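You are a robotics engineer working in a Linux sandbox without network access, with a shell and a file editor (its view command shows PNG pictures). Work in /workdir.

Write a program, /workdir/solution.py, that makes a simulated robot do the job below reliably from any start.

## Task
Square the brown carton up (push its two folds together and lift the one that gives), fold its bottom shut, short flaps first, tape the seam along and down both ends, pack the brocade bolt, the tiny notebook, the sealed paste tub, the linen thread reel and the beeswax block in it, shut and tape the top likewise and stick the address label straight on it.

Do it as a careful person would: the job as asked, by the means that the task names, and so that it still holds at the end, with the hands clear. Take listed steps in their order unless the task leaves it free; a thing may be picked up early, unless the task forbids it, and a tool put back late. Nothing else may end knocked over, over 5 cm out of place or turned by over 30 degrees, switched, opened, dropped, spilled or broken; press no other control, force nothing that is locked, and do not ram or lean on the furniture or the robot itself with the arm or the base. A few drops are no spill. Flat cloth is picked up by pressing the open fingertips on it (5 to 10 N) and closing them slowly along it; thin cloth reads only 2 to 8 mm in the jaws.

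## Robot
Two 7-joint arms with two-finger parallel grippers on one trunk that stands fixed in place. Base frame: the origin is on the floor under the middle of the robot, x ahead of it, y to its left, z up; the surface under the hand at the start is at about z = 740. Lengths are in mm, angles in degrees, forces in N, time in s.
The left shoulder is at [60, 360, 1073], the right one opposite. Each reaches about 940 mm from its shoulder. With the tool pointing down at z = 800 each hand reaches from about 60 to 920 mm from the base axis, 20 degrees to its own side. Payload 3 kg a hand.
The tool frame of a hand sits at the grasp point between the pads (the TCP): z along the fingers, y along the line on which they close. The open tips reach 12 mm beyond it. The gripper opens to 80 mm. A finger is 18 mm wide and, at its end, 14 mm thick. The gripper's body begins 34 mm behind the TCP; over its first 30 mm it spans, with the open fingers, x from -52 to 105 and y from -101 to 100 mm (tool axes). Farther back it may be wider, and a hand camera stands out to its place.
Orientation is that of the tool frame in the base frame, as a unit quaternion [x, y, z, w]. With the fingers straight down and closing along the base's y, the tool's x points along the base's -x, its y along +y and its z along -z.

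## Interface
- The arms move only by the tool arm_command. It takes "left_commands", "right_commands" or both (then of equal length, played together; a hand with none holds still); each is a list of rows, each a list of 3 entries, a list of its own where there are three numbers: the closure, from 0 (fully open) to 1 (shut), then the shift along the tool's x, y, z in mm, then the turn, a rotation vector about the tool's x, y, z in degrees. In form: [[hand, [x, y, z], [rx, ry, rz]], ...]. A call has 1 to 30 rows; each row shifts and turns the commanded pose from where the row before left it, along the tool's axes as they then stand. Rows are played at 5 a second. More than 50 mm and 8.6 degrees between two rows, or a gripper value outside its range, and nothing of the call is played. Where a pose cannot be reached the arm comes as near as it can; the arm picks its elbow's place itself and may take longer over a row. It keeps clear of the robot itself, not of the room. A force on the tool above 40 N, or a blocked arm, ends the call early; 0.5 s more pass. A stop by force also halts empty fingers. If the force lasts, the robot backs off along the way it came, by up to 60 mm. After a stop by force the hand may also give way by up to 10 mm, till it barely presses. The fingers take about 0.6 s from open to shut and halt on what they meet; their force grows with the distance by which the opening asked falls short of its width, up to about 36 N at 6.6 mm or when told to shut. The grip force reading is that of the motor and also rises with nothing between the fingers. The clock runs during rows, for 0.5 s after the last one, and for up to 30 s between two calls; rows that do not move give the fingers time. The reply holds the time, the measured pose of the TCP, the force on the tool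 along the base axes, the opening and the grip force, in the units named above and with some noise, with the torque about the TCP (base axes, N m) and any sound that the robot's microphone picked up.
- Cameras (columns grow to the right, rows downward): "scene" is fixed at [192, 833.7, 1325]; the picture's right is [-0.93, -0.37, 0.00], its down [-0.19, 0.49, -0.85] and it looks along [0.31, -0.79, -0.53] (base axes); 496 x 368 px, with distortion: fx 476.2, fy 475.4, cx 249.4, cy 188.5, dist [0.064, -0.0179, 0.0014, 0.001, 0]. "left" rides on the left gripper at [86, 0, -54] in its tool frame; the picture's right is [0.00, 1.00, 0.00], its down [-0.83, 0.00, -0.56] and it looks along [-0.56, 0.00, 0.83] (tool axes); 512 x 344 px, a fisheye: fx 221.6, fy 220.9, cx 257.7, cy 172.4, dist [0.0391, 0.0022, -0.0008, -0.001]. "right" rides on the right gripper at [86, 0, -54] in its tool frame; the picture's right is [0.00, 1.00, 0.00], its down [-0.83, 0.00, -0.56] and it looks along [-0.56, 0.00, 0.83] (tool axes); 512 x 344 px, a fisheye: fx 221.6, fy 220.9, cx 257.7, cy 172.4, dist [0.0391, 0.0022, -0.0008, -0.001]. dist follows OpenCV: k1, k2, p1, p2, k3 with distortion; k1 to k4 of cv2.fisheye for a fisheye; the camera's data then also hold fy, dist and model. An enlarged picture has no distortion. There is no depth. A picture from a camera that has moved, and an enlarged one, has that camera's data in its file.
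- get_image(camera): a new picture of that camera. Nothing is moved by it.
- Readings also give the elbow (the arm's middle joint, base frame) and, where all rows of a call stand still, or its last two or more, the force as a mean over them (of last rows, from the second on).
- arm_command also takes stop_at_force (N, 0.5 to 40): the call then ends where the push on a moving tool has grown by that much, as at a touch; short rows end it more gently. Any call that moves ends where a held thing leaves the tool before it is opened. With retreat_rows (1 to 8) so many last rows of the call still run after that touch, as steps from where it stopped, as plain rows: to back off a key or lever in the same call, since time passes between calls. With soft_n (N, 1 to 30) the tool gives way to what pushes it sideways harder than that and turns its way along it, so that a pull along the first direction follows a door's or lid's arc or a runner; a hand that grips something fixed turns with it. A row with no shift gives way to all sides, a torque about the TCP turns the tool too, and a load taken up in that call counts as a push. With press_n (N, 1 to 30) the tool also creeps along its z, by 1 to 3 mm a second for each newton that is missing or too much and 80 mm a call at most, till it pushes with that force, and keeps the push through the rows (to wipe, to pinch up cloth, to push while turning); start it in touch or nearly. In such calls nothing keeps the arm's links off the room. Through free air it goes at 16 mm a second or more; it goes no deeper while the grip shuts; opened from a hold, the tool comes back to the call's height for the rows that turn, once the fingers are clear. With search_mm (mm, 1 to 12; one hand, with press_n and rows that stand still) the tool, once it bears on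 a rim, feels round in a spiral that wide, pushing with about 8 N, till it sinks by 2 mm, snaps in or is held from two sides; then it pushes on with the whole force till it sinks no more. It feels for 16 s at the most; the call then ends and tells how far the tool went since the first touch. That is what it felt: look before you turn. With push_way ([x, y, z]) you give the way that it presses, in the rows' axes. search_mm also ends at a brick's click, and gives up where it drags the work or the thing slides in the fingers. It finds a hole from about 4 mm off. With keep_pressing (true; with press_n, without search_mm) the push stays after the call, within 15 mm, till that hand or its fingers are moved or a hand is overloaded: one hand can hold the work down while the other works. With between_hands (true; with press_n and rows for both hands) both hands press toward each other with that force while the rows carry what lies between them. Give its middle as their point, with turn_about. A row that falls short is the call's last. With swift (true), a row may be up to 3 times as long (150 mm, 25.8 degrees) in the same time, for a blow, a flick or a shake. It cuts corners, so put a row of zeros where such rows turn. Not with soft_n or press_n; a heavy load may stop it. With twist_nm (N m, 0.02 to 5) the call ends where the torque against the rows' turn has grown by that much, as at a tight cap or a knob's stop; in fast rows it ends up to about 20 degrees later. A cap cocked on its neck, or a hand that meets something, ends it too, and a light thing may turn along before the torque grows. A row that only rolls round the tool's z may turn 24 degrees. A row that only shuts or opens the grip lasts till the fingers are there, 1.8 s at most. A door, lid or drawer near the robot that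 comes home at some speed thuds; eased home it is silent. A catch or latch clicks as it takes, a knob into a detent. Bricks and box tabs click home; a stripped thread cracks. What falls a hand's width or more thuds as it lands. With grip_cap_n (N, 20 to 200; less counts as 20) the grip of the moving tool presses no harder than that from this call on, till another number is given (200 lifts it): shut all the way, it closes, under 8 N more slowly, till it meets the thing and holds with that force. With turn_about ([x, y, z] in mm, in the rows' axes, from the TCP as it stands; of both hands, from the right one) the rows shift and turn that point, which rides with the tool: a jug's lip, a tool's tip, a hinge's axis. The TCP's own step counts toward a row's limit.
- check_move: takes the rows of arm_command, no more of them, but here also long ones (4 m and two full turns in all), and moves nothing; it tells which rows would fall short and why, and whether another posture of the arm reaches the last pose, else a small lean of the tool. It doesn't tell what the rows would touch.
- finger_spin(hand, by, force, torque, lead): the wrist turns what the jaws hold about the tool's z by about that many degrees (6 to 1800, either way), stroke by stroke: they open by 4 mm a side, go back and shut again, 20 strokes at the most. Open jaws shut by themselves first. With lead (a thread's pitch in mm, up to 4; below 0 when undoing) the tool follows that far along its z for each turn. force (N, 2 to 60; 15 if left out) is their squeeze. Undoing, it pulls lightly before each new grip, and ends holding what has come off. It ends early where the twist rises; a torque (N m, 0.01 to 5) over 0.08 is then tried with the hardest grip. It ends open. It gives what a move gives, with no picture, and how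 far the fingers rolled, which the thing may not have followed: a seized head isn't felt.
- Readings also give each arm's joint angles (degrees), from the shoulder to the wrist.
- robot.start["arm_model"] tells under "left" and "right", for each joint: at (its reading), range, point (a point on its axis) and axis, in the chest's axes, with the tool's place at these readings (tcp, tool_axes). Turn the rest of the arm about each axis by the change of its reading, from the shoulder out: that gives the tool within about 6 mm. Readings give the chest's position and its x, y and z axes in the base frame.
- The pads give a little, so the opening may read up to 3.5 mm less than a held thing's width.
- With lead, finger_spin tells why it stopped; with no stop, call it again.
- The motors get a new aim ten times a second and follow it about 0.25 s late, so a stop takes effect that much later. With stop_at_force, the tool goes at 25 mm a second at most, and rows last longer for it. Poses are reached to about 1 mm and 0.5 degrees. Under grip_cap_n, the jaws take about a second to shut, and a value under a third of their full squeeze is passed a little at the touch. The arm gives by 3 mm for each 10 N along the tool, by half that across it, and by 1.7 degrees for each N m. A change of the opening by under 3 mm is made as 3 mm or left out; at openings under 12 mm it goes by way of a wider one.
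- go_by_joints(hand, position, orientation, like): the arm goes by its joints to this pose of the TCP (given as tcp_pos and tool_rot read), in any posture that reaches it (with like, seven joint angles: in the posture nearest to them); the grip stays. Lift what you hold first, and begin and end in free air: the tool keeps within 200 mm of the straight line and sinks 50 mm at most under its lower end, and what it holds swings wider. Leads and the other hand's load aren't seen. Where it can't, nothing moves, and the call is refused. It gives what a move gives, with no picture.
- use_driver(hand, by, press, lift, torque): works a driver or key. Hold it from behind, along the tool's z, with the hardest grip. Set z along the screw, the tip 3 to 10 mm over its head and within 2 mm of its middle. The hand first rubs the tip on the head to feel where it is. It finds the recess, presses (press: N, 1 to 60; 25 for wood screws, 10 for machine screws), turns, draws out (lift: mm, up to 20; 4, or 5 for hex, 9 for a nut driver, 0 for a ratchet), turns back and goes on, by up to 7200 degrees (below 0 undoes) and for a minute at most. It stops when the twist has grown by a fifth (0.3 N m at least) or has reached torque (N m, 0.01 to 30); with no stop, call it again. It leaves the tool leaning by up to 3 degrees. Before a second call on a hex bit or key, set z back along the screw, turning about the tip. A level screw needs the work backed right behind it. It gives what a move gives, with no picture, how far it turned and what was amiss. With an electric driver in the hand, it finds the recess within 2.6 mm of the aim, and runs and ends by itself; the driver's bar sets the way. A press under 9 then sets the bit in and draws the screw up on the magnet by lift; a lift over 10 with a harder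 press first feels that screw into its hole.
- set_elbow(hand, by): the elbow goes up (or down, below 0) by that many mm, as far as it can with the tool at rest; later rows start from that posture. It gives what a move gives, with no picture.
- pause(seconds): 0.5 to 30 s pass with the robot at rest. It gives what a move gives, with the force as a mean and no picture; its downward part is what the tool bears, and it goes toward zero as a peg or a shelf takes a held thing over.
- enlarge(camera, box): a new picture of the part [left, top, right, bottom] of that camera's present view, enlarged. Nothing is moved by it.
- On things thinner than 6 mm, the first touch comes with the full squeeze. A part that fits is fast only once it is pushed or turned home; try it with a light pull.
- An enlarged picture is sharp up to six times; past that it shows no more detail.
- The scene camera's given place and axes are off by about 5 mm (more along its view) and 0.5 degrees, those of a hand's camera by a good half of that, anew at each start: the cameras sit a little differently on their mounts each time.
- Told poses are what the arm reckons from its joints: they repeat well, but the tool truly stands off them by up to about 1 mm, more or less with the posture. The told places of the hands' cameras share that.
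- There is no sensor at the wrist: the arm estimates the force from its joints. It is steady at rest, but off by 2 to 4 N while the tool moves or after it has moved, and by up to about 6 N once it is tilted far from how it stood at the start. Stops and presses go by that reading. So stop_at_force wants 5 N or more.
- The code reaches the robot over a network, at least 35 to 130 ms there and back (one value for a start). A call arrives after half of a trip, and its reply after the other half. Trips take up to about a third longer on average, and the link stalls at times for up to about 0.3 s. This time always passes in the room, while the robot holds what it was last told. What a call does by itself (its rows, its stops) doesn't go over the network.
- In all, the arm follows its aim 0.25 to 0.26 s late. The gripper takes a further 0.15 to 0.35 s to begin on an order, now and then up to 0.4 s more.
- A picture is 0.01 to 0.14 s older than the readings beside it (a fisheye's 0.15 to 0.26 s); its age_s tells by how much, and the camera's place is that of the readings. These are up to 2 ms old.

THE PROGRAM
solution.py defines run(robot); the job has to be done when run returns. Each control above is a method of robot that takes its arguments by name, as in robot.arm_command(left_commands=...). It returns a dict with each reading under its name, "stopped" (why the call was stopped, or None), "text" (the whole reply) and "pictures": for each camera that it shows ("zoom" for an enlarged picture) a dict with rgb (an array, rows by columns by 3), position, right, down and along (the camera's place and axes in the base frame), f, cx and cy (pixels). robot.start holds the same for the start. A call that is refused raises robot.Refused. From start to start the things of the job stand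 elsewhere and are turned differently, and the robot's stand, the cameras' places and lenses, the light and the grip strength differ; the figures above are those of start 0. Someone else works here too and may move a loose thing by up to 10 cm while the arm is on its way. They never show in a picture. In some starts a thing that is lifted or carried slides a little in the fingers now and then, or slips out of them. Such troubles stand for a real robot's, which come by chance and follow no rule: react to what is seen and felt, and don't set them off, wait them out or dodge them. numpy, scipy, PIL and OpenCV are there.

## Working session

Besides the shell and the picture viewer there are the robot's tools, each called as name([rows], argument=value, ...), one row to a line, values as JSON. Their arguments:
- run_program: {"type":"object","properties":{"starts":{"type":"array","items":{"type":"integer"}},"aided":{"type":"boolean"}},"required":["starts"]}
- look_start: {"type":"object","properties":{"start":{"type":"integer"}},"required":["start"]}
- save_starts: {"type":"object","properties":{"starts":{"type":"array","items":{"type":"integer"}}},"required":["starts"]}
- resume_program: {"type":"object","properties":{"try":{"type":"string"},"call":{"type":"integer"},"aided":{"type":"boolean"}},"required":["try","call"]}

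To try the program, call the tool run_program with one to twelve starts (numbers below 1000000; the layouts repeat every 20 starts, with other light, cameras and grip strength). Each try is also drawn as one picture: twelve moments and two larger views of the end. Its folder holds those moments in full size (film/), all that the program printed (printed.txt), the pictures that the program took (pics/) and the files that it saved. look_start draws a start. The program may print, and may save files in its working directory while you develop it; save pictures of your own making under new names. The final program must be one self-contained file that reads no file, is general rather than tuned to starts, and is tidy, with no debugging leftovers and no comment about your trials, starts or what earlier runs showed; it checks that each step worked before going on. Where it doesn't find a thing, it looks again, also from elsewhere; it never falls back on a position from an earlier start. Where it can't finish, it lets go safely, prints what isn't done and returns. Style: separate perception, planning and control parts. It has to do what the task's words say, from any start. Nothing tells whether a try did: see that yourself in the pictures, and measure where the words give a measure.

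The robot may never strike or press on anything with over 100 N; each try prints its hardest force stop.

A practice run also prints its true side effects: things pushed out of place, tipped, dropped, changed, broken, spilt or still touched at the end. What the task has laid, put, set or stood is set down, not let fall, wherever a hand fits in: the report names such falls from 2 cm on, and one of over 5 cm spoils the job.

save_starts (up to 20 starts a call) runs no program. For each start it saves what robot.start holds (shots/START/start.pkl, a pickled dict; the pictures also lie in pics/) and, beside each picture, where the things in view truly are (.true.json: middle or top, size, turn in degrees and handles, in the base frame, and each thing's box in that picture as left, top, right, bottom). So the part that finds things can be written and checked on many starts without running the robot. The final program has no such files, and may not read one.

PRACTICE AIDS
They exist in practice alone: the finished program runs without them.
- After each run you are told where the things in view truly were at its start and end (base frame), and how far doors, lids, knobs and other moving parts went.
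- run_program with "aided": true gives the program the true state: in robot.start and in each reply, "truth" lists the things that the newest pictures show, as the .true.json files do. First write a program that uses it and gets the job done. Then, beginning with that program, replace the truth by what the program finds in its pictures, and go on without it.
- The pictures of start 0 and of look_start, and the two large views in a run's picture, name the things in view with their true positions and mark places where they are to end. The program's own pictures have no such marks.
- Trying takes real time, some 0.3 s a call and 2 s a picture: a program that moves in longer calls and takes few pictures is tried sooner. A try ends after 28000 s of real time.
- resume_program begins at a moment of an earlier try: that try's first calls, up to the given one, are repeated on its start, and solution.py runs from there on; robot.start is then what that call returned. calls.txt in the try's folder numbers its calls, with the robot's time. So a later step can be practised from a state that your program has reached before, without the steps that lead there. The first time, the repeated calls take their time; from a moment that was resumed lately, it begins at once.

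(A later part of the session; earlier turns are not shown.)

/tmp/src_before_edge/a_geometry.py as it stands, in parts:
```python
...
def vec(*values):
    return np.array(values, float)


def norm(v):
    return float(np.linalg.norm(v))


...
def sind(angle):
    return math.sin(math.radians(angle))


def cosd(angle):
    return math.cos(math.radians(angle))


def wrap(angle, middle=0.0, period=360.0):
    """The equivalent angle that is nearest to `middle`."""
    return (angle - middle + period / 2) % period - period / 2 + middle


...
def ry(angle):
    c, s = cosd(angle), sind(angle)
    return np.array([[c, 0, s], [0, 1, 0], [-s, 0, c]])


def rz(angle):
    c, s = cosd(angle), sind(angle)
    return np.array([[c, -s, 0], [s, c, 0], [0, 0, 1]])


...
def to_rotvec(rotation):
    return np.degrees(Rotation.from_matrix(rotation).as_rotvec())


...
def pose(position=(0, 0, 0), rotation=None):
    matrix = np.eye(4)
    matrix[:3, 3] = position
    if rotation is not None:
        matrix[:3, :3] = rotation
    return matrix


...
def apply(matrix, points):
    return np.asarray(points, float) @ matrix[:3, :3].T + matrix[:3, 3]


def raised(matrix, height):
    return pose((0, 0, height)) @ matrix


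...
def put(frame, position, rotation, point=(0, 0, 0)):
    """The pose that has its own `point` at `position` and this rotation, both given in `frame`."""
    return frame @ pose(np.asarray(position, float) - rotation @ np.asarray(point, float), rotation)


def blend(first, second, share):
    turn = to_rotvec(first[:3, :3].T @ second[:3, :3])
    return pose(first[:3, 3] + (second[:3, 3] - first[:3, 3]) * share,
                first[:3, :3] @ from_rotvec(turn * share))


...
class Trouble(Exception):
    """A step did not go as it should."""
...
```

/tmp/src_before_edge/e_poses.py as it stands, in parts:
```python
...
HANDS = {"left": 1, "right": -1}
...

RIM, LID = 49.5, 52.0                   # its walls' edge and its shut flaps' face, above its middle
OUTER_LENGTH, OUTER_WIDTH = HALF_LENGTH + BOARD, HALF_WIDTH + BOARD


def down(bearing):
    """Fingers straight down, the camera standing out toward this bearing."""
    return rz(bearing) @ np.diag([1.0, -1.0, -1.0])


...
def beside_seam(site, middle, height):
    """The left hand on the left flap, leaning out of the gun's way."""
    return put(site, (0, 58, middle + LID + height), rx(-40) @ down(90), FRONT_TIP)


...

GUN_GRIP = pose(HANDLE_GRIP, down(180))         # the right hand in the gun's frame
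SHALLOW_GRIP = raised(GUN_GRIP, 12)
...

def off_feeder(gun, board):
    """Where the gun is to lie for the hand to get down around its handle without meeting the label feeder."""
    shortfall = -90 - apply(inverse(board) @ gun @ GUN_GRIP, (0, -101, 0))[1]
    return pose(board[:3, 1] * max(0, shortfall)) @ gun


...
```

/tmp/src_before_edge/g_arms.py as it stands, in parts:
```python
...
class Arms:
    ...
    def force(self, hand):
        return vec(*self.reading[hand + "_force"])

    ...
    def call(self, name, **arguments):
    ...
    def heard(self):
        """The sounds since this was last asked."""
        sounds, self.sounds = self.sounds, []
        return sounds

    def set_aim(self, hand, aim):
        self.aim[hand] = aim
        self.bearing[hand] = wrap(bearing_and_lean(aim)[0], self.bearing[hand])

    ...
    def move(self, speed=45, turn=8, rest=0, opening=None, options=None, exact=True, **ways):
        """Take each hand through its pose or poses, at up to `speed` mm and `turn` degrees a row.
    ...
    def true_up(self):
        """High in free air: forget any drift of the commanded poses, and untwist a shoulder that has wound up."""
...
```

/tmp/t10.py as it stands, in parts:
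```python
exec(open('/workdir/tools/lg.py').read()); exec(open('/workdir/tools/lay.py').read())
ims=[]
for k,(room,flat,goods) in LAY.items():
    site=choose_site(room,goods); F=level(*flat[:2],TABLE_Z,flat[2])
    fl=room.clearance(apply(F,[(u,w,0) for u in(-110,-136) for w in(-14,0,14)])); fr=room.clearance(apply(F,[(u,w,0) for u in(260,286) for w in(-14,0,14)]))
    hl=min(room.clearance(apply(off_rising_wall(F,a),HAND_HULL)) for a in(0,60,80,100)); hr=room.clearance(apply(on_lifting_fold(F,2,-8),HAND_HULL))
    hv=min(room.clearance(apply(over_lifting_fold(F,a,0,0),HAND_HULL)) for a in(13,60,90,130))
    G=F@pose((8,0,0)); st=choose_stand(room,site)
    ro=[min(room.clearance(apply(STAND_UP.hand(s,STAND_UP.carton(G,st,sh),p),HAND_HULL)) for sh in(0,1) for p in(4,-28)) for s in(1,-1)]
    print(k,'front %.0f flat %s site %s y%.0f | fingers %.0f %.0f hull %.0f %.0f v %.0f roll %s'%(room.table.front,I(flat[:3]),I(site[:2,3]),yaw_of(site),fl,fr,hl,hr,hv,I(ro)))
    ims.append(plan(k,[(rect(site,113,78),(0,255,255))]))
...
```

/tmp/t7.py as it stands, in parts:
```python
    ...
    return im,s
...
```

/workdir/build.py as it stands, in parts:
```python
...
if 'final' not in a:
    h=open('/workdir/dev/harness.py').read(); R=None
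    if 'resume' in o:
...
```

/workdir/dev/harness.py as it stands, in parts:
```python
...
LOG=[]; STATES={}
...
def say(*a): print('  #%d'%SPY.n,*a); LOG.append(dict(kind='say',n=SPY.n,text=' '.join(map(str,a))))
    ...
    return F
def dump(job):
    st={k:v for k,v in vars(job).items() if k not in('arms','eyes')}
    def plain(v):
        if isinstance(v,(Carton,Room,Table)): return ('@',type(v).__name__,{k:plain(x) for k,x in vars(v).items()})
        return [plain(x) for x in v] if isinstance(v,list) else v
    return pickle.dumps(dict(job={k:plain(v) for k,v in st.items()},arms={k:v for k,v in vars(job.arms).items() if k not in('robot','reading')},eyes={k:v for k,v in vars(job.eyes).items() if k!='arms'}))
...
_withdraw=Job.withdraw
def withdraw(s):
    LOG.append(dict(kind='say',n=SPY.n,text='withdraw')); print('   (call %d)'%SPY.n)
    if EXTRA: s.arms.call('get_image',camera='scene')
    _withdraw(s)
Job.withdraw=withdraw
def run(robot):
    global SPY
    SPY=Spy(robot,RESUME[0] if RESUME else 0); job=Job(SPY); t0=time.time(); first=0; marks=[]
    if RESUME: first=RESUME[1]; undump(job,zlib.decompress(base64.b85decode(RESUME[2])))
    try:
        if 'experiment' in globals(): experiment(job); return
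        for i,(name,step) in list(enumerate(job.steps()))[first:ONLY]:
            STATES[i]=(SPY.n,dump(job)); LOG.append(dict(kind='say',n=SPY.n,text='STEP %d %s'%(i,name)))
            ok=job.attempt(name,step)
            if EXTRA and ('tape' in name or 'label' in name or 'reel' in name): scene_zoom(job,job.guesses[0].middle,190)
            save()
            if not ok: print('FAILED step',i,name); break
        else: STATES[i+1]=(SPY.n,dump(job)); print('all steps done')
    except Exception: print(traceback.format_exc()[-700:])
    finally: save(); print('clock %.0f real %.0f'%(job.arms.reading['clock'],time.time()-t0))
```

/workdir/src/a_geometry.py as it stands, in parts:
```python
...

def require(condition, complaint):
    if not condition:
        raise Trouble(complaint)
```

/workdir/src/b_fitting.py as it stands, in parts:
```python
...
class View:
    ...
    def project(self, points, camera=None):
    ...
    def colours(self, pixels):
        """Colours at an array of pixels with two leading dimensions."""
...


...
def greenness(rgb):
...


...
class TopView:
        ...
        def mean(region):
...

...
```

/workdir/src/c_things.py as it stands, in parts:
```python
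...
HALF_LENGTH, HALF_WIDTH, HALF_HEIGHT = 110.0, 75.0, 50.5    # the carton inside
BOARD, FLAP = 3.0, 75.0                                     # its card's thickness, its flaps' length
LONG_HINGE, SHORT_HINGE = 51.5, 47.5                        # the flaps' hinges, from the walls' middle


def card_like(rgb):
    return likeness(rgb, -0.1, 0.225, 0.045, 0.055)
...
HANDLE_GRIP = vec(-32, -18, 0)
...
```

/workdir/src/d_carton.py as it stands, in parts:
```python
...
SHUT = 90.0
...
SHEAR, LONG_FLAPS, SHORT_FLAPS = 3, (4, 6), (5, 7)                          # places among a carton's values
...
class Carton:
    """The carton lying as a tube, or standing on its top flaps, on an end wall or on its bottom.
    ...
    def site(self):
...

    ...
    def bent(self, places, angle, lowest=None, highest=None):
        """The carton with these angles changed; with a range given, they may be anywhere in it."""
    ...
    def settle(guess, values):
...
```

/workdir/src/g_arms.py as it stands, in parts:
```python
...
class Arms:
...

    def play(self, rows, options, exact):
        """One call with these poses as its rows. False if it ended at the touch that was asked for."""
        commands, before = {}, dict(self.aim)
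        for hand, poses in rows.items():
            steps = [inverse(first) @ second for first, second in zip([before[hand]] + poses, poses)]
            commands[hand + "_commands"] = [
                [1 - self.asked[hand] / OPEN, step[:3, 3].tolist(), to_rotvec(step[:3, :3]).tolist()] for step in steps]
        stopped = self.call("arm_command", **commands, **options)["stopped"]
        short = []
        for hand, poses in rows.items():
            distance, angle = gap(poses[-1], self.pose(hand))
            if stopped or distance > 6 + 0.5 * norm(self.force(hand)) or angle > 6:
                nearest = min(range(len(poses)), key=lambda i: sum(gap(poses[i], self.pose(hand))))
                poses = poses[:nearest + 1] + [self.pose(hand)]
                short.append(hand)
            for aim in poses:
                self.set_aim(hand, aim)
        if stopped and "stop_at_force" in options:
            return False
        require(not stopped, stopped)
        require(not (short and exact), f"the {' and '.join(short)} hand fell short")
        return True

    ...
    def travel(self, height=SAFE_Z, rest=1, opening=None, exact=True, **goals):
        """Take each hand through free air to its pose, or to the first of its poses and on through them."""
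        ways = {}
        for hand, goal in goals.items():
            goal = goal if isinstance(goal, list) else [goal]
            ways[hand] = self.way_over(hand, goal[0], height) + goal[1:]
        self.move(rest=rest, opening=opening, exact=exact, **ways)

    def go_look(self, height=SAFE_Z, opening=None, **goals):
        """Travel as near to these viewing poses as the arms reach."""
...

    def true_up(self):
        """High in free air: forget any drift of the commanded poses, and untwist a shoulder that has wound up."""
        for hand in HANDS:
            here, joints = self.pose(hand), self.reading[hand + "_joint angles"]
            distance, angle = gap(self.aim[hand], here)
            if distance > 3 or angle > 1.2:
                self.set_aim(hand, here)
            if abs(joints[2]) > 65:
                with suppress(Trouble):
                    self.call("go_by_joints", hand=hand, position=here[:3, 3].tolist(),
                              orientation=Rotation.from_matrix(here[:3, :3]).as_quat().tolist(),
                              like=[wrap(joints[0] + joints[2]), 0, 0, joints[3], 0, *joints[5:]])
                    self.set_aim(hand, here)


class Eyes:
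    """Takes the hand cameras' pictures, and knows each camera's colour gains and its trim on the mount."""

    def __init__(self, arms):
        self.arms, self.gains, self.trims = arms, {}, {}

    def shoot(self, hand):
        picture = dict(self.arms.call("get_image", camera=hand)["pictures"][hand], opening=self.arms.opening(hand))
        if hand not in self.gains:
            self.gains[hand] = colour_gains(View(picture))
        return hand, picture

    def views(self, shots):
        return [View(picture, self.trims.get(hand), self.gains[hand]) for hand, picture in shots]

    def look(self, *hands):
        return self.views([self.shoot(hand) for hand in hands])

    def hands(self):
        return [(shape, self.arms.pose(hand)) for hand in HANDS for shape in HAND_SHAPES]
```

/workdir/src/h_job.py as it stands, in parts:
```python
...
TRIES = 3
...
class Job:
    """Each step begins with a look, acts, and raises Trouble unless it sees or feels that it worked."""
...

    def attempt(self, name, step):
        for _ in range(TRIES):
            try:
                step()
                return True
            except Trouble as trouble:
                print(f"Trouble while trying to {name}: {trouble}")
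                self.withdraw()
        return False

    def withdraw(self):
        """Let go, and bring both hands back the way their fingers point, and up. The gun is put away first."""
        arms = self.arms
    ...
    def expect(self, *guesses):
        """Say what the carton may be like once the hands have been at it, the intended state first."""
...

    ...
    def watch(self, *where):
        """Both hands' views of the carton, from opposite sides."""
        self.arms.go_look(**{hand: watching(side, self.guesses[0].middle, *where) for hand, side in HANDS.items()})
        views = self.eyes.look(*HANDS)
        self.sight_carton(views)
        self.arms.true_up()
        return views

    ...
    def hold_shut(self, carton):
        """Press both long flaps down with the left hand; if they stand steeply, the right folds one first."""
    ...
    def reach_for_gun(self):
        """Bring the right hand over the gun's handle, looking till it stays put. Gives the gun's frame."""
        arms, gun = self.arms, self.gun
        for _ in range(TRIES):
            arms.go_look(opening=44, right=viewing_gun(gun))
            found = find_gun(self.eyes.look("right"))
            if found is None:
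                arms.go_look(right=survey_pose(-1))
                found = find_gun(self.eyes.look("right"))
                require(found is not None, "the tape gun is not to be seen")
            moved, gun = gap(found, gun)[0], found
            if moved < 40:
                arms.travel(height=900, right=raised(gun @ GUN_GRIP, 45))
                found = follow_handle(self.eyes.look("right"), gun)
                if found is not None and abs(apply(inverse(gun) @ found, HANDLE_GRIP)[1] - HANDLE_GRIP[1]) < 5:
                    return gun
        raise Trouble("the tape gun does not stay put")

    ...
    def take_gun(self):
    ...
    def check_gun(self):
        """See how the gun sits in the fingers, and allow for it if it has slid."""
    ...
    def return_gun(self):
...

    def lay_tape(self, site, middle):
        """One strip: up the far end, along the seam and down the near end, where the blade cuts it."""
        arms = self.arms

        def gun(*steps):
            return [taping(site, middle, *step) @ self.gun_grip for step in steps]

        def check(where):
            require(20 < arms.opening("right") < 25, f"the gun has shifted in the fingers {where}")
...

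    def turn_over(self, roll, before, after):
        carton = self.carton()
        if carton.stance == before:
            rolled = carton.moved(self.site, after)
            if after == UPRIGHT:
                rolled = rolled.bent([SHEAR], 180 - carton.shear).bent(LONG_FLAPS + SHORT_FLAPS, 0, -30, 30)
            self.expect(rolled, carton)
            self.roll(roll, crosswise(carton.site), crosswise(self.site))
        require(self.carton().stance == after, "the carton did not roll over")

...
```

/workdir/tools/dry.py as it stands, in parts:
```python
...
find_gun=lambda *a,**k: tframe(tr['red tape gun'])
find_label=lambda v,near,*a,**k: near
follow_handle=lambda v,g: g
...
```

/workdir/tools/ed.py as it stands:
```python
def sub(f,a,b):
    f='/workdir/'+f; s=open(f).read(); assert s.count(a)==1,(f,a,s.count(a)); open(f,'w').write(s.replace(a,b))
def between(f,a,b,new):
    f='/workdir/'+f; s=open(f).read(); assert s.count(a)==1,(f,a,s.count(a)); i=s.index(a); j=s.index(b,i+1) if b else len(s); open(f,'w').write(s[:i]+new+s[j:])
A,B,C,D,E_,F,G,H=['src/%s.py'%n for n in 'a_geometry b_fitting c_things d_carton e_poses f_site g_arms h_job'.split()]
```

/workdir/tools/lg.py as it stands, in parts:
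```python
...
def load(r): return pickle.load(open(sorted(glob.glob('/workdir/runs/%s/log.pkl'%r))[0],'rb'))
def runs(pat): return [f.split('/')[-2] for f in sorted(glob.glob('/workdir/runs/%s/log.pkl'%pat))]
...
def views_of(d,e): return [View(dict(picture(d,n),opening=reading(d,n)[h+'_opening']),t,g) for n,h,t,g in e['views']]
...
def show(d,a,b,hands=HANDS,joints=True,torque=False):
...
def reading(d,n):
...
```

```bash
cd /workdir; cat > /tmp/a.py <<'E'
exec(open('/workdir/tools/lg.py').read())
for r in ('056_start14','056_start7'):
    d=load(r); st=d['states']
    for i in (5,15):
        print(r,i); show(d,st[i][0]+12,st[i+1][0]-8,['right'],joints=True)
E
python3 /tmp/a.py | cut -c1-170 | head -120
```

```text
056_start14 5
#75 t198 |R 603 -314 788 e(1 1 1;0) F(-2 -1 1) o22.0 q[5 29 0 127 0 24 1] 
#76 t199 |R 602 -314 788 e(0 1 1;0) F(-3 0 0) o43.8 q[5 29 0 127 0 24 1] 
#77 t200 |R 603 -314 775 e(1 1 0;0) F(-4 1 2) o43.8 q[5 30 0 127 0 23 1] 
#78 t202 |R 602 -314 776 e(0 1 1;0) F(-4 1 2) o22.0 q[5 30 0 127 0 23 2] 
#79 t209 |R 793 -56 1106 e(1 0 0;0) F(-4 -1 -2) o22.0 q[0 44 13 74 87 76 86] 
#80 t211 |R 802 -11 1087 e(0 1 1;0) F(-4 -1 -2) o22.0 q[4 50 14 67 87 72 88] 
#82 t213 |R 779 -10 995 e(0 1 1;0) F(-4 0 -2) o22.0 q[4 53 13 74 90 73 78] 
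#83 t214 |R 765 -11 1007 e(2 0 1;1) F(1 0 -3) o22.6 q[4 49 14 79 91 72 76] 
#84 t216 |R 765 -10 1053 e(1 1 2;1) F(0 0 -3) o22.6 q[3 44 14 80 90 72 79] 
#85 t220 |R 682 -8 1109 e(0 1 0;0) F(-4 -2 -3) o22.0 q[1 26 17 101 95 72 52] 
#86 t222 |R 657 -6 1104 e(0 2 5;0) F(-3 -1 8) o22.0 q[0 23 18 107 97 72 49] heard: rip
#87 t227 
#88 t228 
#89 t233 |R 421 -1 1107 e(0 1 4;1) F(-1 0 7) o22.0 q[4 -13 22 149 114 75 25] heard: rip, rip, rip
#90 t237 |R 281 2 1030 e(0 0 0;0) F(-3 -1 -1) o22.0 q[11 -23 31 170 131 78 -30] 
#91 t239 |R 293 2 1027 e(-1 1 0;1) F(-7 -1 -2) o22.9 q[10 -20 31 168 130 78 -30] heard: rip
#92 t241 |R 293 2 975 e(0 1 0;1) F(-8 -1 -2) o23.2 q[7 -6 31 166 129 80 -42] 
#93 t243 |R 311 1 993 e(0 0 1;0) F(-5 0 -2) o23.2 q[7 -9 30 165 127 80 -31] 
#94 t244 |R 323 1 1003 e(0 0 0;0) F(-5 0 -3) o23.2 q[6 -10 29 164 125 79 -24] 
#95 t246 |R 332 0 1010 e(-1 0 1;0) F(-9 -1 0) o23.2 q[6 -10 28 162 124 79 -19] heard: snap
#96 t247 |R 311 1 1010 e(1 0 1;0) F(-4 0 -3) o22.9 q[8 -13 29 166 127 79 -19] 
#97 t251 |R 570 -256 1192 e(0 0 1;1) F(-4 1 -1) o22.0 q[-11 0 -2 124 84 100 55] 
#98 t252 
#99 t258 |R 604 -314 801 e(2 1 1;0) F(-3 0 -4) o22.0 q[2 27 2 127 -2 26 3] 
#100 t260 |R 603 -314 777 e(1 1 2;0) F(-3 2 -2) o22.0 q[1 30 3 127 -4 22 4] 
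#101 t261 |R 604 -314 777 e(2 1 2;0) F(-4 2 1) o44.1 q[1 30 3 126 -4 23 4] 
#102 t262 |R 603 -314 788 e(1 1 1;0) F(-2 0 1) o44.1 q[1 29 3 127 -4 24 4] 
#103 t263 |R 603 -314 788 e(1 1 1;0) F(-2 0 1) o22.0 q[1 29 3 127 -4 24 4] 
056_start14 15
#220 t557 |R 610 -341 789 e(2 2 2;0) F(-2 1 0) o44.1 q[30 33 -25 125 29 28 -22] 
#221 t558 |R 611 -340 790 e(2 2 3;0) F(-1 1 3) o22.0 q[30 32 -25 125 29 28 -21] 
#222 t560 |R 609 -312 790 e(2 2 3;0) F(-4 1 1) o22.0 q[32 32 -25 125 28 28 -18] 
#223 t562 |R 608 -312 789 e(2 2 2;0) F(-2 2 1) o43.8 q[32 32 -25 125 28 28 -18] 
#224 t563 |R 608 -312 778 e(2 2 3;0) F(-2 1 1) o43.8 q[31 34 -24 124 29 27 -19] 
#225 t564 |R 608 -312 777 e(2 3 2;0) F(0 0 1) o22.0 q[31 34 -23 124 29 27 -19] 
#226 t571 |R 780 -57 1034 e(1 2 2;0) F(-2 0 -3) o22.0 q[18 47 -14 79 104 86 80] 
#227 t572 |R 791 -12 1015 e(1 3 2;0) F(-3 -1 -3) o22.0 q[21 52 -14 72 107 84 82] 
#229 t574 |R 768 -11 922 e(0 3 3;0) F(-3 -1 -1) o22.0 q[20 58 -11 75 108 84 73] 
#230 t576 |R 754 -11 934 e(1 2 3;1) F(0 -1 -1) o22.3 q[22 54 -13 80 109 85 71] heard: rip
#231 t577 |R 753 -11 980 e(1 3 2;1) F(0 -1 -2) o22.3 q[22 49 -12 83 108 84 74] 
#232 t581 |R 671 -7 1037 e(0 3 2;0) F(-4 0 -2) o22.0 q[27 30 -14 104 107 82 46] 
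#233 t583 |R 646 -6 1028 e(0 3 3;0) F(-4 1 -4) o22.0 q[28 28 -13 110 107 82 43] 
#234 t588 heard: snap, rip
#235 t589 
#236 t594 |R 409 2 1032 e(0 1 3;1) F(-2 0 -3) o22.0 q[34 -3 -6 151 116 75 13] heard: rip, snap
    withdraw
#238 t595 |R 400 2 1066 e(0 1 3;0) F(-3 -1 -4) o22.0 q[34 -9 -5 152 115 71 17] 
#239 t601 |R 608 -312 803 e(1 2 3;0) F(-2 1 -2) o22.0 q[20 28 -14 126 14 27 -8] 
#240 t602 |R 608 -312 778 e(2 2 3;0) F(-3 0 -2) o22.0 q[19 31 -12 125 15 24 -10] 
#241 t604 |R 608 -312 778 e(1 2 3;0) F(-2 1 1) o44.1 q[19 31 -12 125 15 24 -10] 
#242 t605 |R 608 -312 790 e(1 2 2;0) F(-2 1 1) o44.1 q[19 30 -13 126 14 26 -9] 
#243 t607 |R 608 -311 790 e(1 3 3;0) F(-2 0 3) o22.0 q[19 30 -13 126 15 26 -9] 
#244 t609 |R 610 -340 790 e(2 2 3;0) F(-2 -1 2) o22.0 q[16 30 -13 126 15 26 -12] 
#245 t610 |R 609 -340 789 e(1 2 2;0) F(-2 -1 0) o43.8 q[16 30 -13 126 15 26 -12] 
#246 t612 |R 610 -341 909 e(1 2 2;0) F(-2 0 -1) o43.8 q[20 14 -18 127 7 40 -6] 
#247 t615 |R 610 -340 1062 e(1 2 2;0) F(-2 1 -1) o43.8 q[20 1 -18 119 0 60 -2] 
#248 t618 
#249 t622 |R 432 -149 1141 e(1 1 2;0) F(-3 1 0) o43.8 q[36 -31 -8 142 2 56 -27] 
#252 t628 |R 626 -362 1015 e(2 2 2;0) F(-2 1 0) o43.8 q[19 10 -20 114 2 63 -6] 
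#253 t634 
#254 t635 
#255 t638 
#256 t639 
#257 t642 |R 626 -362 1016 e(1 3 3;0) F(-4 2 1) o43.8 q[19 10 -19 114 2 63 -6] 
#259 t646 |R 609 -339 823 e(1 2 3;0) F(-3 2 2) o43.8 q[19 25 -16 127 14 30 -12] 
    handle [-0.   1.2  0.8 -0.  -2.5 -0.3]
#261 t648 |R 609 -339 790 e(1 2 3;0) F(-2 1 -2) o43.8 q[17 30 -14 126 16 26 -13] 
#262 t650 |R 609 -338 789 e(1 2 2;0) F(-3 0 0) o22.0 q[18 30 -14 126 16 26 -13] 
#263 t652 |R 608 -312 790 e(1 3 3;0) F(-3 2 -3) o22.0 q[20 30 -14 126 15 26 -10] 
#264 t654 |R 607 -312 789 e(1 3 2;0) F(-3 2 0) o43.8 q[20 30 -14 126 15 26 -10] 
#265 t655 |R 608 -311 778 e(1 3 3;0) F(-1 1 -1) o43.8 q[20 32 -13 125 16 25 -10] 
#266 t656 |R 607 -311 778 e(1 3 3;0) F(-3 1 2) o22.0 q[20 32 -13 125 16 25 -10] 
#267 t663 |R 786 3 1024 e(0 3 2;0) F(-3 0 -3) o22.0 q[11 58 3 60 90 84 86] 
#268 t664 |R 788 26 1015 e(1 3 3;0) F(-3 -2 -2) o22.0 q[12 61 4 56 91 82 88] 
    handle [ 0.   1.3 -3.3  0.  10.3 -0.1]
#270 t667 |R 766 20 922 e(0 3 2;0) F(-2 1 -2) o22.0 q[16 65 -2 56 86 84 85] 
#271 t668 |R 751 18 935 e(1 3 3;1) F(0 0 -2) o22.3 q[16 60 -2 64 86 83 81] heard: rip
#272 t670 |R 751 17 981 e(1 2 3;1) F(0 -1 -4) o22.6 q[16 55 -2 67 85 83 84] 
#273 t673 |R 669 8 1037 e(0 2 2;0) F(-4 0 -2) o22.0 q[18 32 -2 97 88 77 53] 
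#274 t676 |R 644 6 1029 e(0 3 3;0) F(-2 0 -2) o22.0 q[18 28 -2 103 89 76 50] heard: snap, rip
#275 t681 
#276 t682 
#277 t686 |R 409 -22 1032 e(0 2 2;0) F(-3 0 -3) o22.0 q[21 -6 3 150 101 70 21] heard: rip, snap
    withdraw
#279 t688 |R 400 -17 1065 e(0 2 2;0) F(-3 0 -3) o22.0 q[22 -12 4 151 100 69 26] 
#280 t694 |R 607 -312 806 e(1 2 2;0) F(-3 2 -4) o22.0 q[8 26 -2 133 3 11 -1] 
#281 t695 |R 607 -312 782 e(1 2 3;1) F(-3 0 -2) o22.0 q[8 30 -2 132 3 7 -1] 
#282 t696 |R 607 -312 781 e(1 2 2;0) F(-4 1 1) o44.1 q[7 30 -2 132 4 8 -2] 
#283 t698 |R 607 -312 789 e(1 2 2;0) F(-1 1 -1) o44.1 q[8 29 -3 126 3 25 -1] 
#284 t700 |R 607 -312 789 e(1 2 2;0) F(-2 1 0) o22.0 q[8 29 -2 126 3 25 -1] 
#285 t701 |R 610 -338 790 e(2 2 2;0) F(-2 0 1) o22.0 q[5 29 -3 126 3 25 -4] 
#286 t703 |R 609 -338 789 e(1 2 2;0) F(-2 1 0) o43.8 q[5 29 -3 126 3 25 -4] 
#287 t705 |R 610 -339 910 e(2 2 3;0) F(-1 0 -1) o43.8 q[6 14 -4 127 1 39 -3] 
#288 t707 |R 609 -338 1062 e(1 3 2;0) F(-3 -1 1) o43.8 q[6 1 -4 119 0 60 -2] 
#289 t710 
#290 t713 |R 430 -151 1140 e(1 3 2;0) F(-3 1 0) o43.8 q[22 -31 4 142 10 57 -33] 
#293 t719 |R 430 -151 1140 F(-2 2 0) o43.8 q[22 -31 4 142 10 57 -33] 
#294 t722 |R 625 -362 1012 e(1 1 -1;0) F(-2 2 0) o43.8 q[5 10 -5 114 0 62 -4] 
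#295 t728 
#296 t730 
#297 t732 
#298 t734 
#299 t736 |R 625 -361 1013 e(1 1 0;0) F(-3 0 0) o43.8 q[5 10 -5 114 -1 63 -4] 
#301 t740 |R 608 -336 819 e(1 2 -1;1) F(-2 0 0) o43.8 q[5 25 -3 127 3 28 -4] 
#303 t742 |R 608 -336 787 e(0 3 0;0) F(-2 2 1) o43.8 q[5 29 -2 126 3 24 -4] 
#304 t744 |R 609 -336 787 e(1 2 0;0) F(-3 1 1) o22.0 q[5 29 -2 126 3 24 -4] 
#305 t746 |R 608 -312 787 e(1 2 0;0) F(-2 1 1) o22.0 q[8 29 -2 126 3 24 -2] 
#306 t747 |R 607 -312 787 e(1 2 0;0) F(-2 1 1) o43.8 q[8 29 -2 126 3 24 -2] 
#307 t748 |R 607 -311 774 e(1 3 -1;0) F(-5 2 1) o43.8 q[8 31 -2 126 3 23 -2] 
#308 t750 |R 607 -312 775 e(1 2 0;0) F(-4 2 0) o22.0 q[8 31 -2 126 3 23 -2] 
#309 t757 |R 785 6 1022 e(-1 2 0;0) F(-4 -2 -2) o22.0 q[6 59 13 60 83 80 86] 
#310 t758 |R 786 30 1014 e(-1 3 1;0) F(-4 -2 -3) o22.0 q[8 62 13 56 83 78 88] 
#312 t760 |R 764 28 920 e(-1 2 1;0) F(-5 0 -1) o22.0 q[7 66 14 61 83 78 79] 
#313 t761 |R 750 25 933 e(1 2 2;1) F(1 0 -2) o22.6 q[7 61 12 68 86 79 76] heard: rip
#314 t763 |R 750 24 978 e(0 1 1;1) F(-2 0 -2) o22.6 q[6 56 13 70 85 78 78] heard: snap, rip
#315 t766 |R 668 15 1034 e(-1 1 0;0) F(-4 0 -3) o22.0 q[3 36 16 96 89 77 48] heard: rip
#316 t768 |R 642 12 1029 e(-1 2 3;0) F(-4 0 4) o22.0 q[2 33 17 102 90 77 45] heard: rip
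#317 t773 
#318 t775 
```

```bash
cd /workdir; python3 /tmp/t7.py
```

```text
(no output)
```

View /tmp/m.png

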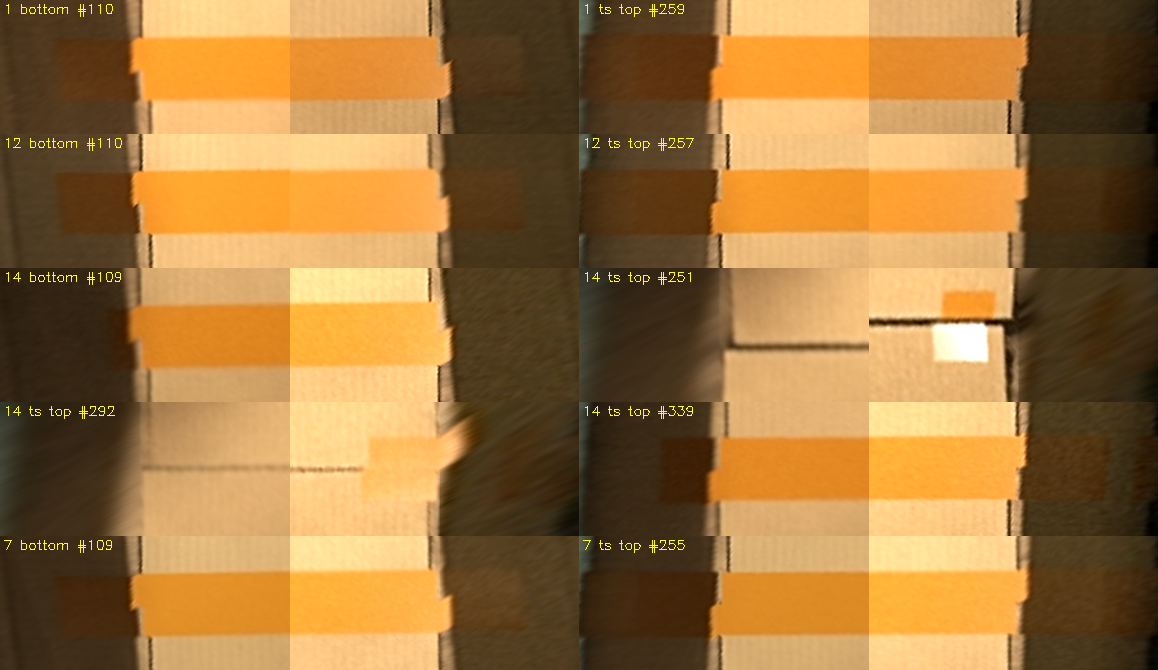

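```bash
cd /workdir; cat > /tmp/t11.py <<'E'
exec(open('/workdir/tools/lg.py').read())
def band(views,site,top,s):
    x=np.clip(s,-113,113); z=top-(abs(s)-abs(x))
    n=site[:3,:3]@(vec(np.sign(s),0,0) if abs(s)>113 else vec(0,0,1)); m=apply(site,(x,0,z))
    v=max(views,key=lambda v:np.dot(v.pose[:3,3]-m,n)/norm(v.pose[:3,3]-m)**3)
    def col(y0,y1):
        ss,y=np.meshgrid(s+np.linspace(-4,4,5),np.linspace(y0,y1,12)); x=np.clip(ss,-113,113); z=top-(abs(ss)-abs(x))
        return v.colours(v.project(apply(site,np.stack([x,y,z],-1)))).mean((0,1))
    return col(-15,15),col(31,46),col(-46,-31)
for r in runs(sys.argv[1]):
    d=load(r); step=None
    for e in d['log']:
        if e['kind']=='say' and e['text'].startswith('STEP'): step=e['text']
        if e['kind']=='carton' and 'tape' in step and len(e['views'])==2 and min(e['got']['values'][[4,6]])>60:
            vs=views_of(d,e); c=Carton(**e['got']); print(r,step[-6:],e['n'])
            B=[band(vs,c.site,c.stance+LID,s) for s in (-183,-163,-143,-123,-100,-80,-60,-40,-20,0,20,40,60,80,100,123,143,163,183)]
            for f in (lambda c:-greenness(c),brownness):
                print('  ',' '.join('%3.0f'%(1000*(f(a)-max(f(b),f(c_)))) for a,b,c_ in B))
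E
python3 /tmp/t11.py '056_*'
```

```text
056_start1 bottom 110
     3  83  85 107 126 124 125 126 126 111 109 108 104  98  90  60  37  30   4
     6 125 136 182 247 245 247 248 249 215 209 203 192 176 157  78  43  33   2
056_start1 ts top 259
    66 101 111 130 127 126 126 128 128 129 116 113 108 106  99  82  68  63  87
   105 164 180 214 245 245 245 247 249 251 219 213 201 191 179 115  90  87 133
056_start12 bottom 110
    -2 105 109 126 118 104 105 108 112 100 100  97  94  86  74  64  60  54   1
    -1 182 189 229 245 235 236 238 241 208 202 194 182 162 132  89  82  74   1
056_start12 ts top 257
    83 110 115 128 118 116 118 119 120 106 108 105  99  92  84  75  69  62 100
   143 196 206 235 246 245 246 249 250 218 219 208 193 174 153 115  99  87 156
056_start14 bottom 109
     0  -1  10 118 127 123 123 125 124 108 107 103  99  93  83  32  -3   1  -2
    -1  -1  15 210 255 251 252 253 253 220 216 205 193 175 153  36  -4   1   1
056_start14 ts top 251
    -8  -2   3 -11  -9  -8  -8  -4  -4  -4  -2  -2 -39 -78   5   1   3  47  31
    -8  -6   3 -28 -11 -11 -11  -6  -7  -7  -8  -6 -103 -171   2  -9   1  77  63
056_start14 ts top 292
   -10  -0  -8 -16 -10 -11  -5  -2  -2  -5  -3  -3  44  57  54  19 -28  46  43
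    -9   0  -6 -39 -13 -13  -9  -5  -4 -10  -7  -7  72  88  81  -2 -70  73  68
056_start14 ts top 339
    -0   5 136 136 125 126 126 127 128 115 112 112 107 103  99  73  64  81  11
     1  10 220 234 249 249 251 254 256 228 225 218 208 195 181 117  84 113  21
056_start7 bottom 109
     2  89  95 109 109 107 110 110 111 100  99  97  96  90  83  49  42  34   4
     2 142 155 197 240 240 242 244 245 218 215 205 196 181 164  71  50  42  -2
056_start7 ts top 255
    63 103 111 124 113 113 114 115 115 106 104 104  99  95  94  73  63  57  74
   102 167 179 212 243 243 245 248 249 226 223 218 203 193 185 108  87  78 113
```

```bash
cd /workdir; cat > /tmp/e.py <<'E'
exec(open('/workdir/tools/ed.py').read())
sub(A,'''def require(condition''','''class Blemish(Trouble):
    """A step's result is not quite as asked, though the job could go on from it."""


def require(condition''')
between(E_,'GUN_GRIP = pose(','def off_feeder','''SHALLOW_GRIP = pose(HANDLE_GRIP + (0, 0, 12), down(180))            # the right hand in the gun's frame
GUN_GRIP = pose(HANDLE_GRIP + (-8, 0, 1.5), ry(17) @ down(180))     # slanting, it bears on more of the handle
ROLLER, ROLLER_RADIUS = vec(141, -50.5, 0), 12
FAR_PITCH, NEAR_PITCH, CUT_PITCHES = 25, -64, (-52, -47, -43, -40, -37)
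TAIL = 56                                                           # of the tape, down each end


def taping(site, middle, x, height, pitch, yaw=0, y=0):
    """The gun's frame, its roller's middle at x and `height`, its handle leaning `pitch` toward +x."""
    rotation = np.column_stack([(-sind(pitch), 0, -cosd(pitch)), (cosd(pitch), 0, -sind(pitch)), (0, -1, 0)])
    return put(site, (x, y, middle + LID + height), rz(yaw) @ rotation, ROLLER)


''')
sub(G,'''        self.move(rest=rest, opening=opening, exact=exact, **ways)
''','''        self.move(rest=rest, opening=opening, exact=exact, **ways)
        self.settle(*goals)
''')
between(G,'    def true_up','class Eyes','''    def untwist(self):
        """High in free air: bring a shoulder that has wound up back to a plain posture."""
        for hand in HANDS:
            here, joints = self.pose(hand), self.reading[hand + "_joint angles"]
            if abs(joints[2]) > 65:
                with suppress(Trouble):
                    self.call("go_by_joints", hand=hand, position=here[:3, 3].tolist(),
                              orientation=Rotation.from_matrix(here[:3, :3]).as_quat().tolist(),
                              like=[wrap(joints[0] + joints[2]), 0, 0, joints[3], 0, *joints[5:]])
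                    self.set_aim(hand, here)


''')
sub(G,'''    def play(self''','''    def settle(self, *hands):
        """In free air: allow for most of what these hands stand off their aims."""
        for hand in hands:
            self.set_aim(hand, blend(self.aim[hand], self.pose(hand), 0.6))

    def twist(self, hand):
        """The rotation vector (base axes) by which its load turns a hand off its aim."""
        return to_rotvec(self.pose(hand)[:3, :3] @ self.aim[hand][:3, :3].T)

    def play(self''')
sub(H,'self.arms.true_up()','self.arms.untwist()')
sub(H,'right=raised(gun @ GUN_GRIP, 45))','right=raised(gun @ SHALLOW_GRIP, 33))')
between(H,'    def lay_tape','    def turn_over','''    def with_gun(self, carton, *steps):
        """The right hand's poses that bring the gun to these steps of `taping`."""
        return [taping(carton.site, carton.stance, *step) @ self.gun_grip for step in steps]

    def press_on_end(self, carton, end, height, pitch, enough):
        """Press the roller on an end wall till it turns the hand by `enough` degrees. Gives its x."""
        arms, across = self.arms, carton.site[:3, 1]
        arms.settle("right")
        free, opening = arms.twist("right") @ across, arms.opening("right")
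        for depth in (6, 9, 12):
            x = end * (OUTER_LENGTH + ROLLER_RADIUS - depth)
            arms.move(speed=7, rest=1, right=self.with_gun(carton, (x, height, pitch, carton.shear - 90)))
            if abs(arms.twist("right") @ across - free) > enough or arms.opening("right") > opening + 0.5:
                break
        return x

    def press_on_lid(self, carton, x):
        """Press the roller on the seam till the hand feels it. Gives its height."""
        arms = self.arms
        arms.settle("right")
        free = arms.force("right")[2]
        for height in (7, 4, 1):
            arms.move(speed=7, rest=1, right=self.with_gun(carton, (x, height, 0)))
            if arms.force("right")[2] - free > 7:
                break
        return height

    def lay_tape(self, carton):
        """One strip: up the far end, along the seam and down the near end, where the blade cuts it."""
        arms, site, middle, skew = self.arms, carton.site, carton.stance, carton.shear - 90
        gun = partial(self.with_gun, carton)

        def check(where):
            require(20 < arms.opening("right") < 25.5, f"the gun has shifted in the fingers {where}")

        arms.move(rest=1, right=[raised(arms.aim["right"], 200)] + gun((130, 100, 20, 0, -200), (155, 25, FAR_PITCH)))
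        arms.settle("right")
        self.check_gun()
        arms.move(rest=1, right=gun((155, 25, FAR_PITCH), (134, -TAIL - 8, FAR_PITCH, skew)))
        x = self.press_on_end(carton, 1, -TAIL, FAR_PITCH, 1.45)
        arms.move(speed=10, right=gun((x, -10, FAR_PITCH, skew)))
        arms.move(speed=8, turn=5, rest=1, right=gun((x, 4, FAR_PITCH, skew), (116, 18, FAR_PITCH), (106, 18, 0)))
        height = self.press_on_lid(carton, 105)
        arms.move(speed=8, rest=1, right=gun((80, height, 0)))
        check("at the far end")
        arms.move(left=[raised(arms.aim["left"], 68), pose(site[:3, 1] * 60) @ beside_seam(site, middle, 70),
                        beside_seam(site, middle, 10)])
        arms.move(speed=8, rest=1, left=beside_seam(site, middle, -9))
        arms.move(speed=15, rest=1, right=gun((50, height + 1, -15), (-110, height + 1, -15)))
        check("along the seam")
        arms.move(speed=10, turn=7, rest=1, right=gun((-116, 17, -20), (-122, 17, NEAR_PITCH, skew),
                                                      (-132, 8, NEAR_PITCH, skew), (-132, -4, NEAR_PITCH, skew)))
        x = self.press_on_end(carton, -1, -6, NEAR_PITCH, 1.1)
        arms.move(speed=8, rest=1, right=gun((x, -TAIL - 2, NEAR_PITCH, skew)))
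        check("at the near end")
        arms.heard()
        for pitch in CUT_PITCHES:
            arms.move(speed=6, rest=1, right=gun((x, -TAIL - 2, pitch, skew)))
            if "snap" in arms.heard():
                break
        arms.move(speed=8, right=gun((-140, -TAIL - 2, pitch)))
        arms.move(right=gun((-145, 50, -20), (0, 100, 0, 0, -250)))

    def tape(self):
        carton = self.carton()
        self.expect(carton.bent(LONG_FLAPS, SHUT, 0, 90))
        self.hold_shut(carton)
        self.take_gun()
        self.lay_tape(carton)
        self.arms.move(left=pose((0, 30, 100)) @ self.arms.aim["left"])
        self.return_gun()
        self.expect(carton.bent(LONG_FLAPS, SHUT))
        views = self.watch(25, carton.stance + LID + 200)
        seam, tails = tape_cover(views, self.seen) if self.seen else (0, 0)
        if seam < 0.7:
            self.expect(carton.bent(LONG_FLAPS, SHUT, 0, 90))
            raise Trouble("the tape does not hold the flaps down")
        if seam < 1 or tails < 1:
            raise Blemish("the tape has a gap or a short end")

''')
open('/workdir/'+D,'a').write('''
def tape_cover(views, carton):
    """The shares of the seam, and of the first 40 mm down the two ends, that are seen to be taped."""
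    def taped(x, drop):
        middle = apply(carton.site, (x, 0, carton.stance + LID - drop))
        normal, along = carton.site[:3, [0, 2] if drop else [2, 0]].T
        normal = normal * (np.sign(x) if drop else 1)
        view = max(views, key=lambda v: normal @ (v.pose[:3, 3] - middle) / norm(v.pose[:3, 3] - middle) ** 3)

        def redness(y):
            a, b = np.mgrid[-4:5:2, y - 7:y + 8:2][..., None]
            return -greenness(view.colours(view.project(middle + a * along + b * carton.site[:3, 1])).mean((0, 1)))

        return redness(0) - max(redness(-39), redness(39)) > 0.018

    return (np.mean([taped(x, 0) for x in range(-100, 101, 20)]),
            np.mean([taped(end * OUTER_LENGTH, drop) for end in (1, -1) for drop in (16, 33)]))

''')
sub(E_,'''RIM, LID = 49.5, 52.0                   # its walls' edge and its shut flaps' face, above its middle
OUTER_LENGTH, OUTER_WIDTH = HALF_LENGTH + BOARD, HALF_WIDTH + BOARD

''','')
sub(C,'''# the flaps' hinges, from the walls' middle
''','''# the flaps' hinges, from the walls' middle
RIM, LID = 49.5, 52.0                                       # the walls' edge and the shut flaps' face, likewise
OUTER_LENGTH, OUTER_WIDTH = HALF_LENGTH + BOARD, HALF_WIDTH + BOARD
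''')
between(H,'    def attempt','    def withdraw','''    def attempt(self, name, step):
        """Try a step a few times. Gives the last try's trouble, or None once it has worked."""
        for _ in range(TRIES):
            try:
                return step()
            except Trouble as trouble:
                print(f"Trouble while trying to {name}: {trouble}")
                last = trouble
                self.withdraw()
        return last

''')
between(H,'def run(robot)',None,'''def run(robot):
    job = Job(robot)
    steps, undone = job.steps(), []
    for i, (name, step) in enumerate(steps):
        trouble = job.attempt(name, step)
        if isinstance(trouble, Blemish):
            undone.append(f"{name} in full")
        elif trouble:
            undone += [name for name, _ in steps[i:]]
            break
    print("Not done: " + ", ".join(undone) + "." if undone else "The carton is packed, taped and labelled.")
''')
sub('dev/harness.py','ok=job.attempt(name,step)','tr=job.attempt(name,step); ok=tr is None or isinstance(tr,Blemish)')
sub('dev/harness.py','def dump(job):','''_tc=tape_cover
def tape_cover(vs,c):
    r=_tc(vs,c); LOG.append(dict(kind='tape',n=SPY.n,views=[v.src for v in vs],carton=vars(c),got=r))
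    if min(r)<1: say('tape cover',r)
    return r
def dump(job):''')
E
python3 /tmp/e.py; head -30 src/e_poses.py; sed -i 's/^find_label=lambda/tape_cover=lambda *a:(1,1)\nfind_label=lambda/' tools/dry.py; python3 tools/dry.py | tail -4; python3 /tmp/t10.py
```

```text
# =============================================================================
# Planning: the hand poses of each step
#
# A "site" is a frame on the table under the carton's middle, with x along the
# seam (away from the robot). `side` is +1 for the left hand, -1 for the right.
# =============================================================================

HANDS = {"left": 1, "right": -1}
TIP = (0, 0, 12)                        # the fingers' end in the tool frame
FRONT_TIP = (9, 0, 12)                  # its edge on the camera's side
CAMERA = vec(86, 0, -54)
CAMERA_TILT = 34.1
SHOULDER, ARM_LENGTH = vec(60, 360, 1073), 700
WRIST = (88, 207)                       # off the tool's axis, and behind the TCP


def down(bearing):
    """Fingers straight down, the camera standing out toward this bearing."""
    return rz(bearing) @ np.diag([1.0, -1.0, -1.0])


def overreach(hand, hand_pose):
    """By how much the wrist would be farther from the shoulder than the arm comfortably reaches."""
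    x, y, z = apply(inverse(hand_pose), SHOULDER * (1, HANDS[hand], 1))
    return math.hypot(math.hypot(x, y) - WRIST[0], z + WRIST[1]) - ARM_LENGTH


def within_reach(hand, hand_pose):
    """The pose, drawn in toward the shoulder as far as need be."""
    inward = unit((SHOULDER * (1, HANDS[hand], 1) - hand_pose[:3, 3]) * (1, 1, 0))
fold its top shut            t=457 calls 214 pics 52 {'left': 55, 'right': -125}
tape its top                 t=571 calls 271 pics 57 {'left': 25, 'right': -155}
stick the label on           t=621 calls 296 pics 62 {'left': 55, 'right': -125}
[480.  17.] 0.0
0 front 301 flat 464 8 -73 site 464 23 y2 | fingers 18 65 hull 17 5 v 34 roll 17 54
1 front 400 flat 637 66 -69 site 532 31 y-1 | fingers 42 23 hull 13 -11 v 22 roll 17 10
2 front 349 flat 487 177 -93 site 497 92 y0 | fingers 68 28 hull 14 28 v 49 roll 17 -3
3 front 301 flat 515 154 -93 site 440 133 y4 | fingers 67 9 hull 19 -0 v -9 roll 17 15
4 front 301 flat 466 -34 -89 site 504 -8 y0 | fingers -6 -6 hull 5 -11 v 22 roll 17 -3
5 front 400 flat 608 148 -60 site 532 87 y-1 | fingers 29 42 hull 4 13 v 50 roll 17 1
6 front 349 flat 559 60 -101 site 481 56 y0 | fingers 49 -3 hull 16 -11 v 0 roll 17 16
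7 front 400 flat 601 32 -84 site 524 4 y0 | fingers 53 -6 hull 16 -11 v -9 roll 17 1
8 front 400 flat 559 102 -85 site 508 45 y0 | fingers 26 4 hull 16 14 v 21 roll 7 19
9 front 502 flat 671 22 -83 site 602 48 y-10 | fingers 20 -6 hull 8 -0 v 17 roll 6 56
10 front 250 flat 434 43 -70 site 440 61 y4 | fingers 116 54 hull 34 8 v 32 roll 17 52
11 front 400 flat 588 203 -86 site 532 103 y-1 | fingers 39 50 hull 16 32 v 51 roll 25 24
12 front 250 flat 484 31 -99 site 440 45 y4 | fingers 4 -0 hull 15 -11 v 21 roll 6 37
13 front 301 flat 538 124 -106 site 440 77 y4 | fingers 23 36 hull 11 24 v 49 roll 5 33
14 front 400 flat 612 36 -122 site 532 -9 y-1 | fingers 23 50 hull 4 47 v 51 roll 5 -3
15 front 349 flat 541 63 -100 site 497 36 y0 | fingers 77 -1 hull 18 19 v 39 roll 17 34
16 front 400 flat 620 74 -71 site 516 72 y0 | fingers 29 5 hull 12 -11 v 23 roll 6 15
17 front 349 flat 500 23 -74 site 505 -9 y0 | fingers 41 26 hull 17 5 v -3 roll 17 14
18 front 298 flat 538 144 -101 site 480 81 y0 | fingers 84 48 hull 25 26 v 50 roll 22 11
19 front 298 flat 502 87 -100 site 456 95 y2 | fingers 75 14 hull 22 -5 v 38 roll 17 51
```

```bash
cd /workdir; ./build.py resume=056_start14:5 only=6
```

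```text
resume 056_start14 call 63
```

resume_program(try="056_start14", call=63, aided=true)

```text
start 14: the program ran to its end; ended at 375 s after 98 calls; force stops 0; side effects: none; picture: runs/059_start14/film.png
truly, at the start (base frame, mm): brown carton middle [612.0, 36.0, 742.0], turned -122.0 degrees; brocade bolt middle [586.0, 439.0, 758.0], turned -9.0 degrees; brown carton inside top [575.0, 60.0, 818.0], turned -122.0 degrees; tiny notebook middle [688.0, 465.0, 755.0], turned -15.0 degrees; sealed paste tub middle [667.0, 362.0, 765.0], turned -11.0 degrees; linen thread reel middle [651.0, 258.0, 765.0], turned -11.0 degrees; beeswax block middle [563.0, 301.0, 756.0], turned -3.0 degrees; address label middle [632.0, -477.0, 821.0], turned -87.0 degrees; brown carton back top flap middle [607.0, -138.0, 751.0], turned to 0.0 degrees (shut 90.0, open 0.0); brown carton left bottom flap middle [559.0, 111.0, 748.0], turned to 0.0 degrees (shut 90.0, open 0.0); red tape gun middle [634.0, -323.0, 775.0], turned 3.0 degrees; goods board middle [617.0, 367.0, 743.0], turned -11.0 degrees; brown carton front bottom flap middle [537.0, 83.0, 742.0], turned to 0.0 degrees (shut 90.0, open 0.0); brown carton back wall middle [532.0, -91.0, 751.0], turned to 178.0 degrees (shut 90.0, open 0.0); brown carton front top flap middle [687.0, -12.0, 742.0], turned to 0.0 degrees (shut 90.0, open 0.0); brown carton left wall middle [631.0, 65.0, 748.0], turned to 2.0 degrees (shut 90.0, open 0.0)
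truly, at the end (base frame, mm): brown carton middle [538.0, -83.0, 866.0], turned -1.0 degrees; brocade bolt middle [589.0, 449.0, 758.0], turned -9.0 degrees; brown carton inside top [540.0, -7.0, 911.0], turned -1.0 degrees; tiny notebook middle [691.0, 474.0, 755.0], turned -15.0 degrees; sealed paste tub middle [671.0, 371.0, 765.0], turned -11.0 degrees; linen thread reel middle [655.0, 268.0, 765.0], turned -11.0 degrees; beeswax block middle [567.0, 311.0, 756.0], turned -3.0 degrees; address label middle [632.0, -477.0, 821.0], turned -87.0 degrees; brown carton left bottom flap middle [470.0, -6.0, 912.0], turned to 91.2 degrees (shut 90.0, open 0.0); brown carton front bottom flap middle [539.0, -53.0, 940.0], turned to 53.3 degrees (shut 90.0, open 0.0); brown carton back bottom flap middle [548.0, 39.0, 940.0], turned to 53.3 degrees (shut 90.0, open 0.0); brown carton left wall middle [432.0, -4.0, 866.0], turned to 87.4 degrees (shut 90.0, open 0.0); brown carton right bottom flap middle [617.0, -7.0, 912.0], turned to 91.6 degrees (shut 90.0, open 0.0); brown carton back wall middle [549.0, 70.0, 866.0], turned to 92.6 degrees (shut 90.0, open 0.0); brown carton right wall middle [655.0, -9.0, 866.0], turned to 87.4 degrees (shut 90.0, open 0.0); brown carton left top flap middle [432.0, -4.0, 782.0], turned to 0.0 degrees (shut 90.0, open 0.0)
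truly, parts that move: brown carton back top flap turns from 90 (shut) to 0 (open) degrees: 0 at the start, 0 to 1.3 on the way, 0.2 at the end; brown carton left bottom flap turns from 90 (shut) to 0 (open) degrees: 0 at the start, 0 to 91.3 on the way, 91.2 at the end; brown carton front bottom flap turns from 90 (shut) to 0 (open) degrees: 0 at the start, 0 to 90.3 on the way, 53.3 at the end; brown carton back wall turns from 90 (shut) to 0 (open) degrees: 178 at the start, 92.6 to 178 on the way, 92.6 at the end; brown carton front top flap turns from 90 (shut) to 0 (open) degrees: 0 at the start, 0 to 2.1 on the way, 2.1 at the end; brown carton left wall turns from 90 (shut) to 0 (open) degrees: 2 at the start, 2 to 87.4 on the way, 87.4 at the end; brown carton back bottom flap turns from 90 (shut) to 0 (open) degrees: 51.5 at the start, 51.5 to 90.4 on the way, 53.3 at the end; brown carton right bottom flap turns from 90 (shut) to 0 (open) degrees: 91.7 at the start, 91.6 to 91.7 on the way, 91.6 at the end
  #81 handle None
Trouble while trying to tape its bottom: the gun is not in the fingers as it should be
   (call 81)
  #114 handle None
Trouble while trying to tape its bottom: the gun is not in the fingers as it should be
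   (call 114)
  #138 handle [ 0.   1.4  1.5 -0.  -3.2 -0.3]
  #147 handle None
Trouble while trying to tape its bottom: the gun is not in the fingers as it should be
   (call 147)
FAILED step 5 tape its bottom
clock 375 real 419
```

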